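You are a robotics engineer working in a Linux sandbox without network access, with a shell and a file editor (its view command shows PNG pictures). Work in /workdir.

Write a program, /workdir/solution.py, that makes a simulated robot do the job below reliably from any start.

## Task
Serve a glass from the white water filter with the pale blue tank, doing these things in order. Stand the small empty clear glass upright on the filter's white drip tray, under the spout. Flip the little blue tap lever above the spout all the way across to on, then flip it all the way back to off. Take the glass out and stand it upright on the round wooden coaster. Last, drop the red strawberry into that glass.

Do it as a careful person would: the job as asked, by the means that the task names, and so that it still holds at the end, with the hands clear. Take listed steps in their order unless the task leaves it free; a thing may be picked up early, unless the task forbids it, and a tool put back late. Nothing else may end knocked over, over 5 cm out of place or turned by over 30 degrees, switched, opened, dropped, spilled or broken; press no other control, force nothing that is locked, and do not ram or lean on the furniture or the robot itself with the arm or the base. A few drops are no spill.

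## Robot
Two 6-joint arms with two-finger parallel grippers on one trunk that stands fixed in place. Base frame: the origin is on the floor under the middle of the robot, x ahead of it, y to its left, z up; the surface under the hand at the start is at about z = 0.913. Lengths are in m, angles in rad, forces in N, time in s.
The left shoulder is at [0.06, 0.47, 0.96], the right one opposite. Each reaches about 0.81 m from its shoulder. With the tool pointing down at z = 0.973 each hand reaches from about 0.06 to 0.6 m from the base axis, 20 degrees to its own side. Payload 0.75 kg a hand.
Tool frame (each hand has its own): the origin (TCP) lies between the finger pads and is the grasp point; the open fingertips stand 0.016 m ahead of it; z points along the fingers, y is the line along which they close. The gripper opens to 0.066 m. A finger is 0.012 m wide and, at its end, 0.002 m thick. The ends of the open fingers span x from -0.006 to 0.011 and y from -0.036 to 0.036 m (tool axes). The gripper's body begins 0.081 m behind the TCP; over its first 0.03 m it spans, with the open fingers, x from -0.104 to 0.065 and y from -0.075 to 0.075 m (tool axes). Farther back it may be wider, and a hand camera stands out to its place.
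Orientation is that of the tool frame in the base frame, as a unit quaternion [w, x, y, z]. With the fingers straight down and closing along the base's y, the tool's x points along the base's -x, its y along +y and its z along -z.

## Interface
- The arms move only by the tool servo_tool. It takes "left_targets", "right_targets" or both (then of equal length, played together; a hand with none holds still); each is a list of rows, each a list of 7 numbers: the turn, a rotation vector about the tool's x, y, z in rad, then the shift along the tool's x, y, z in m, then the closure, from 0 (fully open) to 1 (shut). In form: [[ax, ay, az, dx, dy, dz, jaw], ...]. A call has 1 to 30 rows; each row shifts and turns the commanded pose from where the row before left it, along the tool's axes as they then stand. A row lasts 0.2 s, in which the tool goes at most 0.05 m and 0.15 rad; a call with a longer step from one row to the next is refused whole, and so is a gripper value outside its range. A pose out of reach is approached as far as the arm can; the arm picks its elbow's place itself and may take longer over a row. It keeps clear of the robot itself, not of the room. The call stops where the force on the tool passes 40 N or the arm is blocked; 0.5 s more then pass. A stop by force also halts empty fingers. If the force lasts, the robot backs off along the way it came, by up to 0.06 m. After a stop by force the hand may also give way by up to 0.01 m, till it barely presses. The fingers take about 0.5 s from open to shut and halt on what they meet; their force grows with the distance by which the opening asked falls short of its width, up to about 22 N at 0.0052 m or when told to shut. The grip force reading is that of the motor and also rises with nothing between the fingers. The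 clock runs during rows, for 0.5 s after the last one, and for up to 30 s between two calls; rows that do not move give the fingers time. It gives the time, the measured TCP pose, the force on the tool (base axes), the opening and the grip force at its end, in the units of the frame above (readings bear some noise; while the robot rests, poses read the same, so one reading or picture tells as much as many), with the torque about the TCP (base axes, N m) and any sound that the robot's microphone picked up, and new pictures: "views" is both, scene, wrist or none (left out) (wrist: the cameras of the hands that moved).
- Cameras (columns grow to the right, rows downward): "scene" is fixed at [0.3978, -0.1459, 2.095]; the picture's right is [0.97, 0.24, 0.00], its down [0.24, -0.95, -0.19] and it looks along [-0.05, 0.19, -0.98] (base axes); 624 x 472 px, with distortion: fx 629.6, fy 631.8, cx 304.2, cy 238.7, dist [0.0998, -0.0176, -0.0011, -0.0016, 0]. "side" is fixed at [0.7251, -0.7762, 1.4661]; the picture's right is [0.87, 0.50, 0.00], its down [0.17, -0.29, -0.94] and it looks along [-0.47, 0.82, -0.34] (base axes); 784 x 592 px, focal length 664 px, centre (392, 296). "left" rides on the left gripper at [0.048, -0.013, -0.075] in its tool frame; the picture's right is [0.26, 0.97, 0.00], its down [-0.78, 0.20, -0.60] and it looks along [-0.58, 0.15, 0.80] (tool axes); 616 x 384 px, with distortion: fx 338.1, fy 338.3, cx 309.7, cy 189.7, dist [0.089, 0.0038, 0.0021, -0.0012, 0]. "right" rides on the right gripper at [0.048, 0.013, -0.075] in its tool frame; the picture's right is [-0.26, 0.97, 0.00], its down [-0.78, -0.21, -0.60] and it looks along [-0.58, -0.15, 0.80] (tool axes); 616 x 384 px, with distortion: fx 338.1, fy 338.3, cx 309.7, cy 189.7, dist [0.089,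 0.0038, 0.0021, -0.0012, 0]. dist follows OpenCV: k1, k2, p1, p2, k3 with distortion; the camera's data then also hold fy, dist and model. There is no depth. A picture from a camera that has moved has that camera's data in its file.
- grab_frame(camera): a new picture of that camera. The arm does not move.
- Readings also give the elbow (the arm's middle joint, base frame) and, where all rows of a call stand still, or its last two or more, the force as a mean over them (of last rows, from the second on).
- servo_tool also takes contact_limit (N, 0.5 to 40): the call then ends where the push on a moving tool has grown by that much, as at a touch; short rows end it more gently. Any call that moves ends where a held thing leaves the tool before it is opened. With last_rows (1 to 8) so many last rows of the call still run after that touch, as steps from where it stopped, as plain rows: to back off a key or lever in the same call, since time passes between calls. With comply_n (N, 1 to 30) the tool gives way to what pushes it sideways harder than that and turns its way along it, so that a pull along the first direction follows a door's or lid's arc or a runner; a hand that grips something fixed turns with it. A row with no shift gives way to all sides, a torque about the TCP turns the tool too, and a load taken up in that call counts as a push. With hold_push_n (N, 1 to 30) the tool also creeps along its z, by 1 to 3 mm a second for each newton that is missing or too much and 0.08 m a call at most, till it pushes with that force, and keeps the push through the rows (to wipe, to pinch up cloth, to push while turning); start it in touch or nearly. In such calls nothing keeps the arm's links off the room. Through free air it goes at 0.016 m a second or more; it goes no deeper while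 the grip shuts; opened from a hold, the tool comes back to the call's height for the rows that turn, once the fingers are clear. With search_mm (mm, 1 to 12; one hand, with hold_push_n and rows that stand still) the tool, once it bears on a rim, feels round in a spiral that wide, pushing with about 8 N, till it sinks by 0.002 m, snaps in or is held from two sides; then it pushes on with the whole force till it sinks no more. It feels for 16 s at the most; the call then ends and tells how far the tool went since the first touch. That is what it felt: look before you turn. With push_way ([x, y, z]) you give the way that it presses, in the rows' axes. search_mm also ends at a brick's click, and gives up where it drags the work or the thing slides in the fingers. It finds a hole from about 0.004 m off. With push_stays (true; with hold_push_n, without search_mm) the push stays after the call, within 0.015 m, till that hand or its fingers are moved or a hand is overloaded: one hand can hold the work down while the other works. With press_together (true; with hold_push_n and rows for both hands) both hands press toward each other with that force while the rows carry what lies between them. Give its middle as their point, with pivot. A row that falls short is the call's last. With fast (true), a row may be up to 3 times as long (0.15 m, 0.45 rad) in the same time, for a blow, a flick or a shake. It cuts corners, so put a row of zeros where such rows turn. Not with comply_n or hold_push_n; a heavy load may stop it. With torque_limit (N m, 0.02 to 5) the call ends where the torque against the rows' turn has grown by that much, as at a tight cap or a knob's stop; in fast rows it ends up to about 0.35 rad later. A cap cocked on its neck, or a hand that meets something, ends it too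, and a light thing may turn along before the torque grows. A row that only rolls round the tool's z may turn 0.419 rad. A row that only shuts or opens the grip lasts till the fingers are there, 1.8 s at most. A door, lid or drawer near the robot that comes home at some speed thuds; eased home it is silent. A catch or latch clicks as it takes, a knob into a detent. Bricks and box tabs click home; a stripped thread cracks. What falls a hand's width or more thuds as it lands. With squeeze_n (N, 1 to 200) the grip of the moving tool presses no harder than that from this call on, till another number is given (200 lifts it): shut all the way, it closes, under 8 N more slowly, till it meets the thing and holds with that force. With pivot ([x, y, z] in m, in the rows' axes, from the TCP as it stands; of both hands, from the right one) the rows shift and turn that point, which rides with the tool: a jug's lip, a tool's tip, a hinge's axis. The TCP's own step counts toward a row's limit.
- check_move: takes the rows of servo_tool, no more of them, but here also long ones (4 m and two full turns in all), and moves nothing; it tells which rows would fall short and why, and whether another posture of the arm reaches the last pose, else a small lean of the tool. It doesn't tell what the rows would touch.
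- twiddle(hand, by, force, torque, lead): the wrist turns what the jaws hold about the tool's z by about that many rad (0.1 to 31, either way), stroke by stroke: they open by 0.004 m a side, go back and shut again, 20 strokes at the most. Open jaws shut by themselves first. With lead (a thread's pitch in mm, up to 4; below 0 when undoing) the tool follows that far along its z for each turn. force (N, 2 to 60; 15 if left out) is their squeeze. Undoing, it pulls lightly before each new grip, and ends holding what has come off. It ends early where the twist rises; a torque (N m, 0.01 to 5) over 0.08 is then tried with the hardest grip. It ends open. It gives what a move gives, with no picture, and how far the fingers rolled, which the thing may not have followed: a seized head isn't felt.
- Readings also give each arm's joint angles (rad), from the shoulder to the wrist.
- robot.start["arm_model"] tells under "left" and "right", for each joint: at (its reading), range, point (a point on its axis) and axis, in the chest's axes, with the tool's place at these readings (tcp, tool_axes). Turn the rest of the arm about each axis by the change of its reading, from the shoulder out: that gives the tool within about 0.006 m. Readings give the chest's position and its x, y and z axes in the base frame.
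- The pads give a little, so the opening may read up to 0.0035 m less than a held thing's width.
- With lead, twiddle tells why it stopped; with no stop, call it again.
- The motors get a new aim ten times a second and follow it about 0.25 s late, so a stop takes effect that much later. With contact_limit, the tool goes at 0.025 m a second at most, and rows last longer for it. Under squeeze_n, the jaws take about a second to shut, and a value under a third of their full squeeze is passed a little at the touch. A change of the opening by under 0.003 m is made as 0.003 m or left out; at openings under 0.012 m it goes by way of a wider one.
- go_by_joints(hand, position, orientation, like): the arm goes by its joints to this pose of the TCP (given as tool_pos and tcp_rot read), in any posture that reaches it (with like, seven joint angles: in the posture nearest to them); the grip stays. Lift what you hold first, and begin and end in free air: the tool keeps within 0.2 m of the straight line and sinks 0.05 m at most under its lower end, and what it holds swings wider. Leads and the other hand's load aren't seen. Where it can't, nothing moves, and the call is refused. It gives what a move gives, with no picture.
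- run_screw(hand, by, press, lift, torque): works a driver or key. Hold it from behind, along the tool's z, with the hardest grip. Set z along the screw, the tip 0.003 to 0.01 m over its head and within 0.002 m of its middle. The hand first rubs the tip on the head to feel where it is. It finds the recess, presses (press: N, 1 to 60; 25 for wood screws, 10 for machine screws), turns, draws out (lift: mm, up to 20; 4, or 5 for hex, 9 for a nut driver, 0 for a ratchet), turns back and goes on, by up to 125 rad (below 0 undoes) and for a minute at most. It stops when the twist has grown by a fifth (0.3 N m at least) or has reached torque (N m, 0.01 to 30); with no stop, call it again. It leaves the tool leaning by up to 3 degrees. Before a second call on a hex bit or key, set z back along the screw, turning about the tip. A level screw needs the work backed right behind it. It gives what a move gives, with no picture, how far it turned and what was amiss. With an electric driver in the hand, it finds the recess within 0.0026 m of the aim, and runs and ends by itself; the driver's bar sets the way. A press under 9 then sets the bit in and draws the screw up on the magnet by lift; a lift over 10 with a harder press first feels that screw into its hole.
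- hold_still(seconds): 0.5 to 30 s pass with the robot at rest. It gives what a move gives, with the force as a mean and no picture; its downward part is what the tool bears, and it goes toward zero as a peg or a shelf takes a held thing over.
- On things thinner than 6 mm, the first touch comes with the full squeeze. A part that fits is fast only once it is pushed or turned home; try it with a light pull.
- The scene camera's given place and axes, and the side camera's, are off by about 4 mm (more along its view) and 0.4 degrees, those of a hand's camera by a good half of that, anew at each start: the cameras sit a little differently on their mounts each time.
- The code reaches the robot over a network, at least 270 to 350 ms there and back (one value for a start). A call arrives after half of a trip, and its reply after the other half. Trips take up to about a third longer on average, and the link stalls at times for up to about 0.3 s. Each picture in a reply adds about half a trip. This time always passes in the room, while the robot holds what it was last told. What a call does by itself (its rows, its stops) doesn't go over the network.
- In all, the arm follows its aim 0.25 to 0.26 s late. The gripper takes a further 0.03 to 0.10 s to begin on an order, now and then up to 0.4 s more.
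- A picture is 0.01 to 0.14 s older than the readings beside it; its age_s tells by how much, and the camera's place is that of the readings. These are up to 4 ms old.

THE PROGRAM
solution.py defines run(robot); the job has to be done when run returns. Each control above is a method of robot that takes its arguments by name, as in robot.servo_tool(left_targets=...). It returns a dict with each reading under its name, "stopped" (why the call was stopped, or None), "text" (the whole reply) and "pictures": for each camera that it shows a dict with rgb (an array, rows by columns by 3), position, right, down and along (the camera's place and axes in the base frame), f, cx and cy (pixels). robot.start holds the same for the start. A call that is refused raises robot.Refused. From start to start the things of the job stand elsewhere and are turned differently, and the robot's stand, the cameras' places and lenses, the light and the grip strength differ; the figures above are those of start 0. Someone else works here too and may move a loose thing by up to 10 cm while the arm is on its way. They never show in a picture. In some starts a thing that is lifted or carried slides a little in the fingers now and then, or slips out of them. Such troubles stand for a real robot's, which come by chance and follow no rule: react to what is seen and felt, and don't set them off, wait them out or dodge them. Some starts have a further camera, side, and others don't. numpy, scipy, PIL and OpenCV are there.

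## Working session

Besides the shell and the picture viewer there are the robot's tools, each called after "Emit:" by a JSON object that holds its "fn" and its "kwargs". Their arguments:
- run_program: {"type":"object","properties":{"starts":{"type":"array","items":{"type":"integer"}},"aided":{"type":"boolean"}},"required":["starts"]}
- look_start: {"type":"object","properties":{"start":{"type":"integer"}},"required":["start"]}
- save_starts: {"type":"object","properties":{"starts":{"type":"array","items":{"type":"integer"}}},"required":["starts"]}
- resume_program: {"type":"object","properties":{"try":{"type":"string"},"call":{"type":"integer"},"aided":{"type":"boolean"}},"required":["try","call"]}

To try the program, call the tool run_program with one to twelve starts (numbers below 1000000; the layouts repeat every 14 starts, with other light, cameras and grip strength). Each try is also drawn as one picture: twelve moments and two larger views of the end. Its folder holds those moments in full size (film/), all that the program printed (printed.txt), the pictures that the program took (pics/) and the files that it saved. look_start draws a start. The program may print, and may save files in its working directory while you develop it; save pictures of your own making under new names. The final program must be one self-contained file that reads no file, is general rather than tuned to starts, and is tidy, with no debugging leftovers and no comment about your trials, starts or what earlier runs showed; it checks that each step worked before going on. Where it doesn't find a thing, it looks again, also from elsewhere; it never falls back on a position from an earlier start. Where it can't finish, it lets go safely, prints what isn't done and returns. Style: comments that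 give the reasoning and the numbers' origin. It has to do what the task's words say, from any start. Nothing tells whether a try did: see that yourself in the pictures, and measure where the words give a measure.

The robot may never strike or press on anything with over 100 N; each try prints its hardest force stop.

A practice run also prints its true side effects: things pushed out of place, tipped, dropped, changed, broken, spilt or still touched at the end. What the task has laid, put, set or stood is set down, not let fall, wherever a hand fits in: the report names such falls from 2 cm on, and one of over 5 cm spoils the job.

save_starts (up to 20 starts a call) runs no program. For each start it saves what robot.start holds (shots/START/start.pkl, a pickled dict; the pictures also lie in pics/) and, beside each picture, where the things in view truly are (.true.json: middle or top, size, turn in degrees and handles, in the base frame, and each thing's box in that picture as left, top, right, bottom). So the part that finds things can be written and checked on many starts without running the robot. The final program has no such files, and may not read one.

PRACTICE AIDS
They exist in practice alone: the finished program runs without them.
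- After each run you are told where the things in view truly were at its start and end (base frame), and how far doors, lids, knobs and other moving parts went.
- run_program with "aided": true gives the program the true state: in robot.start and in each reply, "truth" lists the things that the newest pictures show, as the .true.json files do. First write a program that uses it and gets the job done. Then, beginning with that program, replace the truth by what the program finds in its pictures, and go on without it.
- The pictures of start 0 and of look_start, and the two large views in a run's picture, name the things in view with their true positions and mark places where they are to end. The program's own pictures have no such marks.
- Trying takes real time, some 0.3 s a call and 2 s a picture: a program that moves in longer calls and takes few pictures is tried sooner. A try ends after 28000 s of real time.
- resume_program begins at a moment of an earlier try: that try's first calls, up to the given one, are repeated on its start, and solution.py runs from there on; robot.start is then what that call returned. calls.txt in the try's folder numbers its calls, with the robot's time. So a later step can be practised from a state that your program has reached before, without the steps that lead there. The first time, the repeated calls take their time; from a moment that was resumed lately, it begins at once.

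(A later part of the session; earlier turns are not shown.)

```bash
cd /workdir && wc -l src/*.py && cat src/a_head.py src/b_view.py
```

```text
   94 src/a_head.py
  111 src/b_view.py
  180 src/c_find.py
   95 src/d_counter.py
  307 src/e_arm.py
  201 src/f_plan.py
  585 src/g_job.py
 1573 total
"""Serve a glass from the water filter, stand it on the coaster and drop the strawberry into it.

The joint readings can be two centimetres and several degrees off, while the open fingers clear
the glass by only 4 mm a side.  So every wrist picture is matched against the counter's pattern
in the overhead picture.  That puts the hand and the things into one frame, and the hand is
steered in that frame.

The hands work rolled half a turn, wrist camera on top: it then looks down into the glass and
shows its rim as a clear ring, whether the glass is held or standing.

Lengths are in metres and angles in radians.
"""
import functools
import itertools

import cv2
import numpy as np
from scipy.optimize import least_squares, minimize
from scipy.spatial.transform import Rotation

DEG = np.pi / 180
UP = np.array([0.0, 0.0, 1.0])

# Sizes of the things.  The filter's are in its own frame: origin at the middle of the tray's
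# grille, which is under the spout, and x from there towards the tank.
COUNTER_Z = 0.913
GLASS_R, GLASS_H, GLASS_WALL = 0.029, 0.085, 0.0025
COASTER_R, COASTER_Z = 0.048, COUNTER_Z + 0.006
BERRY_R, BERRY_H = 0.015, 0.034
TRAY_Z, TRAY_FRONT, TRAY_HALF, GRILLE_R = COUNTER_Z + 0.016, -0.072, 0.083, 0.050
SPOUT_TOP = COUNTER_Z + 0.170
FILTER_BOXES = {  # name: (low corner, high corner)
    "tray": ((TRAY_FRONT, -TRAY_HALF, COUNTER_Z), (0.213, TRAY_HALF, TRAY_Z)),
    "body": ((0.065, -0.077, TRAY_Z), (0.205, 0.077, SPOUT_TOP)),
    "spout": ((-0.016, -0.018, SPOUT_TOP - 0.028), (0.065, 0.018, SPOUT_TOP)),
    "nozzle": ((-0.007, -0.007, SPOUT_TOP - 0.040), (0.007, 0.007, SPOUT_TOP)),
    "lever": ((0.009, -0.005, SPOUT_TOP), (0.032, 0.005, SPOUT_TOP + 0.023)),
}
TANK_FOOT, TANK_R, TANK_H = np.array([0.133, 0.0, SPOUT_TOP]), 0.066, 0.150
LEVER_PIVOT = np.array([0.020, 0.0, SPOUT_TOP])
LEVER_BOX = (-0.0035, -0.004, 0.004), (0.0035, 0.004, 0.023)  # its blue part, upright on the pivot
LEVER_LEANS = {"off": 19 * DEG, "half way": 0.0, "on": -19 * DEG}  # towards the tank


class Trouble(Exception):
    """A step did not work out; the text says what was seen."""


def rot_y(a):
    c, s = np.cos(a), np.sin(a)
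    return np.array([[c, 0, s], [0, 1, 0], [-s, 0, c]])


def rot_z(a):
    c, s = np.cos(a), np.sin(a)
    return np.array([[c, -s, 0], [s, c, 0], [0, 0, 1]])


def turn(vector):
    return Rotation.from_rotvec(vector).as_matrix()


def turn_vector(matrix):
    return Rotation.from_matrix(matrix).as_rotvec()


def heading(yaw):
    return np.array([np.cos(yaw), np.sin(yaw), 0.0])


def at_height(point, z):
    return np.array([point[0], point[1], z])


def apart(a, b):
    """Distance between two points as seen from above."""
    return float(np.hypot(a[0] - b[0], a[1] - b[1]))


def box_corners(low, high):
    return np.array(list(itertools.product(*zip(low, high))))


def ring(count):
    return np.array([heading(2 * np.pi * k / count) for k in range(count)])


def cylinder(foot, radius, height):
    return np.vstack([foot + ring(24) * radius + UP * z for z in (0, height)])


def ellipsoid(foot, radius, height):
    return np.vstack([foot + ring(12) * radius * np.cos(a) + UP * height * (1 + np.sin(a)) / 2
                      for a in np.linspace(-1.3, 1.3, 7)])


# ---------------------------------------------------------------------------------- pictures

class View:
    """A picture with its camera; the columns of `axes` are right, down and along."""

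    def __init__(self, picture):
        self.rgb = np.ascontiguousarray(picture["rgb"])
        self.position = np.array(picture["position"], float)
        u, _, v = np.linalg.svd(np.array([picture[k] for k in ("right", "down", "along")]).T)
        self.axes = u @ v
        self.lens = np.array([[picture["f"], 0, picture["cx"]],
                              [0, picture.get("fy", picture["f"]), picture["cy"]], [0, 0, 1.0]])
        self.dist = np.array(picture.get("dist", np.zeros(5)), float)
        self.free = np.full(self.rgb.shape[:2], 255, np.uint8)  # 0 where the robot hides the room

    def pixels(self, points):
        local = (np.asarray(points) - self.position) @ self.axes
        depth = np.maximum(local[..., 2], 1e-4)
        x, y = np.clip(local[..., 0] / depth, -3, 3), np.clip(local[..., 1] / depth, -3, 3)
        r2 = x * x + y * y
        k1, k2, p1, p2 = self.dist[:4]
        inside = np.minimum(r2, 1.6)  # the polynomial only holds up to the picture's corners
        gain = 1 + k1 * inside + k2 * inside ** 2
        u = x * gain + 2 * p1 * x * y + p2 * (r2 + 2 * x * x)
        v = y * gain + p1 * (r2 + 2 * y * y) + 2 * p2 * x * y
        return np.stack([u, v], -1) * np.diag(self.lens)[:2] + self.lens[:2, 2]

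    def rays(self, pixels):
        flat = cv2.undistortPoints(np.array(pixels, float).reshape(-1, 1, 2), self.lens, self.dist)
        return np.c_[flat[:, 0], np.ones(len(flat))] @ self.axes.T

    def on_level(self, pixels, z):
        """Where the rays through these pixels meet the level z."""
        rays = self.rays(pixels)
        return self.position + rays * (z - self.position[2]) / rays[:, 2:]

    def sample(self, image, points):
        """Values of `image` at a two-dimensional array of points in the room; 0 outside it."""
        uv = self.pixels(points).astype(np.float32)
        return cv2.remap(image, uv[..., 0], uv[..., 1], cv2.INTER_LINEAR)

    def pixel_size(self, point):
        return float(np.linalg.norm(point - self.position) / self.lens[0, 0])

    def hide(self, points, margin=0):
        """Mark the outline of these points in the room, widened by `margin` pixels, as hidden."""
        outline = cv2.convexHull(np.round(self.pixels(points)).astype(np.int32))
        cv2.fillConvexPoly(self.free, outline, 0)
        if margin:
            cv2.polylines(self.free, [outline], True, 0, 2 * margin)


class Grid:
    """A level raster over the counter; rows run along y and columns along x."""

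    def __init__(self, low, high, step):
        self.low, self.step = np.array(low[:2], float), step
        self.x, self.y = np.meshgrid(np.arange(low[0], high[0], step),
                                     np.arange(low[1], high[1], step))

    @classmethod
    def around(cls, point, reach, step):
        return cls(np.array(point[:2]) - reach, np.array(point[:2]) + reach, step)

    def plan(self, view, z):
        """The picture as a map of the level z, and where that map is valid."""
        points = np.dstack([self.x, self.y, np.full_like(self.x, z)])
        fine = self.step / (abs(view.position[2] - z) / view.lens[0, 0])
        rgb = blur(view.rgb, 0.45 * fine) if fine > 1.3 else view.rgb
        return view.sample(rgb, points).astype(np.float32), view.sample(view.free, points) > 250

    def distance(self, point):
        return np.hypot(self.x - point[0], self.y - point[1])

    def value(self, image, points):
        cell = np.round((points[..., :2] - self.low) / self.step).astype(int)
        return image[np.clip(cell[..., 1], 0, image.shape[0] - 1),
                     np.clip(cell[..., 0], 0, image.shape[1] - 1)]

    def peaks(self, score, z, count, spacing):
        """The best places of a score map, best first, as (score, point)."""
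        score, found = score.copy(), []
        for _ in range(count):
            cell = np.unravel_index(score.argmax(), score.shape)
            point = np.array([self.x[cell], self.y[cell], z])
            found.append((float(score[cell]), point))
            score[self.distance(point) < spacing] = -np.inf
        return found

    def disc_mean(self, image, inner, outer):
        """The mean of `image` over a ring about each cell."""
        n = int(outer / self.step) + 1
        r = np.hypot(*np.mgrid[-n:n + 1, -n:n + 1]) * self.step
        kernel = ((r >= inner) & (r <= outer)).astype(np.float32)
        return cv2.filter2D(image.astype(np.float32), -1, kernel / kernel.sum())


def blur(image, sigma):
    return cv2.GaussianBlur(image, (0, 0), sigma)


def ramp(value, low, high):
    """0 at `low`, 1 at `high` and straight between."""
    return np.clip((value - low) / (high - low), 0, 1)


def work_grid(step):
    """All of the counter that the hands can reach, with room for the outline of a thing."""
    return Grid((0.20, -0.66), (0.80, 0.66), step)
```

```bash
cd /workdir && cat src/c_find.py src/d_counter.py
```

```text
# ---------------------------------------------------------------------------------- finding things
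# The colour tests use ratios of the channels, which hold up under a change of brightness.

def channels(rgb):
    return np.moveaxis(np.asarray(rgb, np.float32) + 4, -1, 0)


def redness(rgb):
    r, g, b = channels(rgb)
    return ramp(r / np.maximum(g, b), 1.5, 2.1) * ramp(g / b, 2.0, 1.5)  # orange has g >> b


def pinkness(rgb):
    """Red as it shows through water, which lays a grey veil over it."""
    r, g, b = channels(rgb)
    return ramp(r / np.maximum(g, b), 1.18, 1.35) * ramp((g - b) / np.maximum(r - g, 1), 0.6, 0.35)


def blueness(rgb):
    r, g, b = channels(rgb)
    return ramp(b / r, 1.15, 1.5) * ramp(b / g, 1.03, 1.15)


def woodiness(rgb):
    r, g, b = channels(rgb)
    return (ramp(r / b, 1.2, 1.4) * ramp(r / b, 3.4, 2.7) * ramp(r / g, 0.96, 1.0)
            * ramp(r / g, 1.75, 1.55) * ramp(r, 70, 110))


def whiteness(rgb):
    r, g, b = channels(rgb)
    low, high = np.minimum(np.minimum(r, g), b), np.maximum(np.maximum(r, g), b)
    top = np.percentile(low, 98.5)
    return (ramp(low / top, 0.55, 0.75) * ramp(low / high, 0.68, 0.8)).astype(np.float32)


class Filter:
    """Where the water filter stands."""

    def __init__(self, x, y, yaw):
        self.origin, self.yaw, self.axes = np.array([x, y, 0.0]), yaw, rot_z(yaw)

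    def to_room(self, points):
        return np.asarray(points) @ self.axes.T + self.origin

    def to_own(self, points):
        return (np.asarray(points) - self.origin) @ self.axes

    def corners(self, part):
        return self.to_room(box_corners(*FILTER_BOXES[part]))

    def lever(self, state):
        return self.to_room(box_corners(*LEVER_BOX) @ rot_y(LEVER_LEANS[state]).T + LEVER_PIVOT)


def tray_contrast(view, white, place, gap):
    """How much whiter it is just inside than just outside the tray's three free edges."""
    t = np.linspace(0.06, 0.94, 16)[:, None]
    near = [np.array([TRAY_FRONT, side * TRAY_HALF, 0]) for side in (-1, 1)]
    edges = [(near[0], near[1], (-1, 0, 0)), (near[0], near[0] + (0.12, 0, 0), (0, -1, 0)),
             (near[1], near[1] + (0.12, 0, 0), (0, 1, 0))]
    eye, points = place.to_own(view.position), []
    for a, b, out in edges:
        # A wall that faces the camera is white too, down to where it curves into its shadow.
        line = a + t * (b - a) + UP * (COUNTER_Z + 0.005 if (eye - a) @ out > 0 else TRAY_Z)
        points.append([line - gap * np.array(out), line + gap * np.array(out)])
    inside, outside = view.sample(white, place.to_room(np.concatenate(points, 1)))
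    return float(np.mean(inside - outside))


def find_filter(view):
    """The white tray with a blue lever and the tank where they belong, or None."""
    white, blue = whiteness(view.rgb), blur(blueness(view.rgb), 0.7)
    grid = work_grid(0.004)
    level = view.sample(white, np.dstack([grid.x, grid.y, np.full_like(grid.x, TRAY_Z)]))
    y, x = np.mgrid[-36:37, -36:37] * grid.step
    guesses = []
    for yaw in np.arange(-90, 91, 6) * DEG:
        along, across = x * np.cos(yaw) + y * np.sin(yaw), abs(y * np.cos(yaw) - x * np.sin(yaw))
        out = np.maximum(TRAY_FRONT - along, across - TRAY_HALF)
        inside, border = (out < 0) & (along < 0.05), (out > 0.004) & (out < 0.02) & (along < 0.05)
        score = cv2.filter2D(level, -1, np.float32(inside / inside.sum() - border / border.sum()))
        guesses += [(s, p[0], p[1], yaw) for s, p in grid.peaks(score, 0, 2, 0.1)]
    lever = LEVER_PIVOT + np.mgrid[-0.008:0.014:0.002, -0.008:0.009:0.002, 0.012:0.013].T[0]
    best, best_score = None, 0.6
    for _, *pose in sorted(guesses, reverse=True)[:8]:
        for gap, size in ((0.006, 3.0), (0.003, 1.0)):
            soft = blur(white, 0.6 * gap / view.pixel_size(at_height(pose, TRAY_Z)))
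            simplex = np.vstack([pose, pose + np.diag([0.002, 0.002, DEG]) * size])
            pose = minimize(lambda p: -tray_contrast(view, soft, Filter(*p), gap), pose,
                            method="Nelder-Mead",
                            options={"initial_simplex": simplex, "xatol": 2e-4, "fatol": 1e-3}).x
        place = Filter(*pose)
        score = tray_contrast(view, white, place, 0.005)
        score *= 0.5 + 0.5 * ramp(view.sample(blue, place.to_room(lever)).max(), 0.05, 0.3)
        if score > best_score:
            best, best_score = place, score
    return best


def find_outline(view, colour, outline, near, reach, step, count=1, shown=0.5):
    """Places within `reach` of `near` where a patch of this colour has the shape of a convex thing.

    `outline` holds points round the thing as it would stand at `near`.  Only a band of 7 mm on
    either side of its edge counts, so something may stand on the thing, and the share `shown` of
    it has to be in view for a full score.  Gives (agreement from 0 to 1, place), best first."""
    z = outline[:, 2].mean()
    shape = view.on_level(view.pixels(outline), z)[:, :2] - near[:2]
    band = 0.007 / step
    half = int(abs(shape).max() / step + band) + 2
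    filled = np.zeros((2 * half + 1,) * 2, np.uint8)
    cv2.fillConvexPoly(filled, cv2.convexHull(np.int32((shape / step + half) * 16)), 1, shift=4)
    depth = distance_to(filled == 0, 1) - distance_to(filled > 0, 1)
    inside = np.float32(ramp(depth, 0, 2) * (depth <= band + 1))  # filling adds half a cell
    around = np.float32(ramp(depth, 2, 0) * (depth >= -band))
    grid = Grid.around(near, reach + half * step, step)
    rgb, valid = grid.plan(view, z)
    patch = np.float32(colour(rgb) * valid)
    seen = np.maximum(cv2.filter2D(np.float32(valid), -1, inside), shown * inside.sum())
    score = cv2.filter2D(patch, -1, inside) / (seen + cv2.filter2D(patch, -1, around))
    return grid.peaks(score * (grid.distance(near) <= reach), near[2], count, half * step)


def roundness(view, middle, radius):
    """From 0 to 1: how even in colour a disc is, and how much of its edge shows."""
    radii = np.array([0.25 * radius, 0.5 * radius, radius - 0.004, radius + 0.004])
    tones = view.sample(np.log(np.float32(view.rgb) + 10), middle + radii[:, None, None] * ring(36))
    off = np.linalg.norm(tones - np.median(tones[:3], axis=(0, 1)), axis=2)
    return ramp(off[:3].mean(), 0.7, 0.35) * (0.4 + 0.6 * np.mean(off[3] - off[2] > 0.25))


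def ring_scores(view, grid, z, radius=GLASS_R - GLASS_WALL / 2):
    """For each cell, how much of a thin dark or glinting ring of this radius lies round it."""
    rgb, valid = grid.plan(view, z)
    grey = np.log(rgb.mean(2) + 10)
    size = view.pixel_size(np.array([grid.x.mean(), grid.y.mean(), z]))
    gap = max(GLASS_WALL, 1.3 * size) / grid.step
    grey = blur(grey, max(0.5, 0.0005 / grid.step))
    valid = np.float32(valid)

    def shifted(image, offset):
        return cv2.warpAffine(image, np.float32([[1, 0, -offset[0]], [0, 1, -offset[1]]]),
                              image.shape[::-1])

    total, seen = np.zeros_like(grey), np.zeros_like(grey)
    for angle in np.arange(24) * np.pi / 24:
        way = heading(angle)[:2]
        one, other = shifted(grey, gap * way), shifted(grey, -gap * way)
        line = np.tanh(np.maximum(np.minimum(one, other) - grey, 0) / 0.06)
        line += 0.5 * np.tanh(np.maximum(grey - np.maximum(one, other) - 0.2, 0) / 0.1)
        clear = np.float32(shifted(valid, gap * way) * shifted(valid, -gap * way) > 0.99)
        for side in (-1, 1):
            offset = side * way * radius / grid.step
            total += shifted(line * clear, offset)
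            seen += shifted(clear, offset)
    return total / np.maximum(seen, 36)  # a ring has to show three quarters to count in full


def fit_rim(view, middle, drop):
    """The rim's middle from its inner and outer edge, if it lies near `middle` or up to `drop` lower.

    Gives (share of the edges that show, middle).  The rim mirrors the room and is dark in some
    stretches and bright in others, so edges count either way round."""
    spokes = ring(60)
    grey = np.log(np.float32(view.rgb).mean(2) + 10)
    size = view.pixel_size(middle)
    for offsets, gap in ((np.mgrid[-4:4.1:0.8, -4:4.1:0.8, -4 - drop * 1000:4.1], 0.0005),
                         (np.mgrid[-1.2:1.3:0.3, -1.2:1.3:0.3, -1.6:1.7:0.4], 0.0003)):
        gap = max(gap, size)
        radii = np.add.outer([GLASS_R, GLASS_R - GLASS_WALL], [gap, -gap]).ravel()
        places = middle + offsets.reshape(3, -1).T / 1000
        points = places[:, None] + (radii[:, None, None] * spokes).reshape(-1, 3)
        tones = view.sample(blur(grey, max(0.6 * gap / size, 1.0)), points).reshape(len(places), 2, 2, -1)
        clear = (view.sample(view.free, points).reshape(tones.shape) > 250).all((1, 2))
        edges = np.sqrt(np.tanh(abs(tones[:, :, 0] - tones[:, :, 1]) / 0.15).prod(1))
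        score = (edges * clear).sum(1) / np.maximum(clear.sum(1), len(spokes) / 2)
        middle = places[score.argmax()]
    return float(score.max()), middle


# ---------------------------------------------------------------------------------- the counter

def pattern(rgb, valid):
    """The counter's pattern without the light on it: local contrasts of brightness and hue."""
    r, g, b = np.moveaxis(np.log(rgb + 12), -1, 0)
    weight = np.float32(valid)
    tones = np.dstack([(r + g + b) / 3, r - b, 1.5 * g - 0.75 * (r + b)]) * weight[..., None]
    mean = blur(tones, 9) / (blur(weight, 9)[..., None] + 1e-4)
    return np.clip(tones - mean, -0.4, 0.4) * weight[..., None]


def open_up(mask, cells):
    kernel = cv2.getStructuringElement(cv2.MORPH_ELLIPSE, (cells, cells))
    return cv2.morphologyEx(np.uint8(mask), cv2.MORPH_OPEN, kernel) > 0


def distance_to(mask, step):
    return cv2.distanceTransform(np.uint8(~mask), cv2.DIST_L2, 5) * step


class Counter:
    """The overhead picture as a map: the pattern to steer by, and where other things stand."""

    def __init__(self, view, outlines):
        """`outlines` are point sets round the things that are known and handled by name."""
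        self.grid = grid = Grid((0.14, -0.72), (0.90, 0.72), 0.002)
        rgb, in_picture = grid.plan(view, COUNTER_Z)
        for outline in outlines:
            view.hide(outline, 2)
        self.valid = grid.plan(view, COUNTER_Z)[1]
        self.pattern = pattern(rgb, self.valid)

        # Whatever differs much from the counter's colour round about is something else.
        smooth = np.uint8(blur(rgb, 1.5))
        usual = smooth.copy()
        middle = self.valid & (abs(grid.x - 0.45) < 0.15) & (abs(grid.y) < 0.3)
        usual[~self.valid | (abs(grid.x - 0.47) > 0.2)] = np.median(smooth[middle], axis=0)
        tones = np.log(smooth + 10.0) - np.log(cv2.medianBlur(usual, 121) + 10.0)
        foreign = open_up(self.valid & ((np.ptp(tones, axis=2) > 0.35) | (tones.mean(2) > 0.35)), 4)

        # Patches that reach back to the robot are the floor beyond the counter's edge.  The others
        # are filled in, for jugs and cups show as rings.  What is under 56 mm across is a coloured
        # tile, a stain or too low to matter.
        floor, clutter = np.zeros((2, *foreign.shape), np.uint8)
        for outline in cv2.findContours(np.uint8(foreign), cv2.RETR_EXTERNAL,
                                        cv2.CHAIN_APPROX_SIMPLE)[0]:
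            if grid.low[0] + outline[..., 0].min() * grid.step < 0.23:
                cv2.fillPoly(floor, [outline], 1)
            elif cv2.contourArea(outline) * grid.step ** 2 < 0.02:
                cv2.fillConvexPoly(clutter, cv2.convexHull(outline), 1)
            else:
                cv2.fillPoly(clutter, [outline], 1)
        self.clutter_gap = distance_to(open_up(clutter, 28), grid.step)
        self.edge_gap = distance_to((floor > 0) | ~in_picture, grid.step)

    def matches(self, view, slack, half):
        """Pairs of points (as the view places a patch, as the map has it), within `slack` cells."""
        height = view.position[2] - COUNTER_Z
        reach = max(2.2 * height, 0.3)  # farther out the counter is seen too much from the side
        grid, margin = self.grid, half + slack
        low = np.maximum(np.round((view.position[:2] - reach - grid.low) / grid.step), 0).astype(int)
        size = int(2 * reach / grid.step)
        cells = np.s_[low[1]:low[1] + size, low[0]:low[0] + size]
        known, known_valid = self.pattern[cells], self.valid[cells]
        if min(known_valid.shape) <= 2 * margin:
            return np.zeros((0, 4))
        part = Grid(grid.low + low * grid.step, grid.low, grid.step)
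        part.x, part.y = grid.x[cells], grid.y[cells]
        rgb, valid = part.plan(view, COUNTER_Z)
        valid &= (part.distance(view.position) < reach)
        seen = pattern(rgb, valid)
        cover = cv2.blur(np.float32(valid & known_valid), (2 * half + 1,) * 2)
        stride = int(np.clip(np.sqrt(np.count_nonzero(cover > 0.75) / 150), 4, 14))
        pairs = []
        for i in range(margin, valid.shape[0] - margin, stride):
            for j in range(margin, valid.shape[1] - margin, stride):
                if cover[i, j] < 0.75:
                    continue
                fit = cv2.matchTemplate(
                    known[i - margin:i + margin + 1, j - margin:j + margin + 1],
                    seen[i - half:i + half + 1, j - half:j + half + 1], cv2.TM_CCOEFF_NORMED)
                a, b = np.unravel_index(fit.argmax(), fit.shape)
                if fit[a, b] > 0.4 and 0 < a < 2 * slack and 0 < b < 2 * slack:
                    shift = np.array([b + vertex(*fit[a, b - 1:b + 2]),
                                      a + vertex(*fit[a - 1:a + 2, b])]) - slack
                    here = np.array([part.x[i, j], part.y[i, j]])
                    pairs.append([*here, *(here + shift * grid.step)])
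        return np.array(pairs).reshape(-1, 4)


def vertex(before, peak, after):
    """Where the parabola through three values has its top, counted from the middle one."""
    return 0.5 * (before - after) / (before - 2 * peak + after - 1e-9)
```

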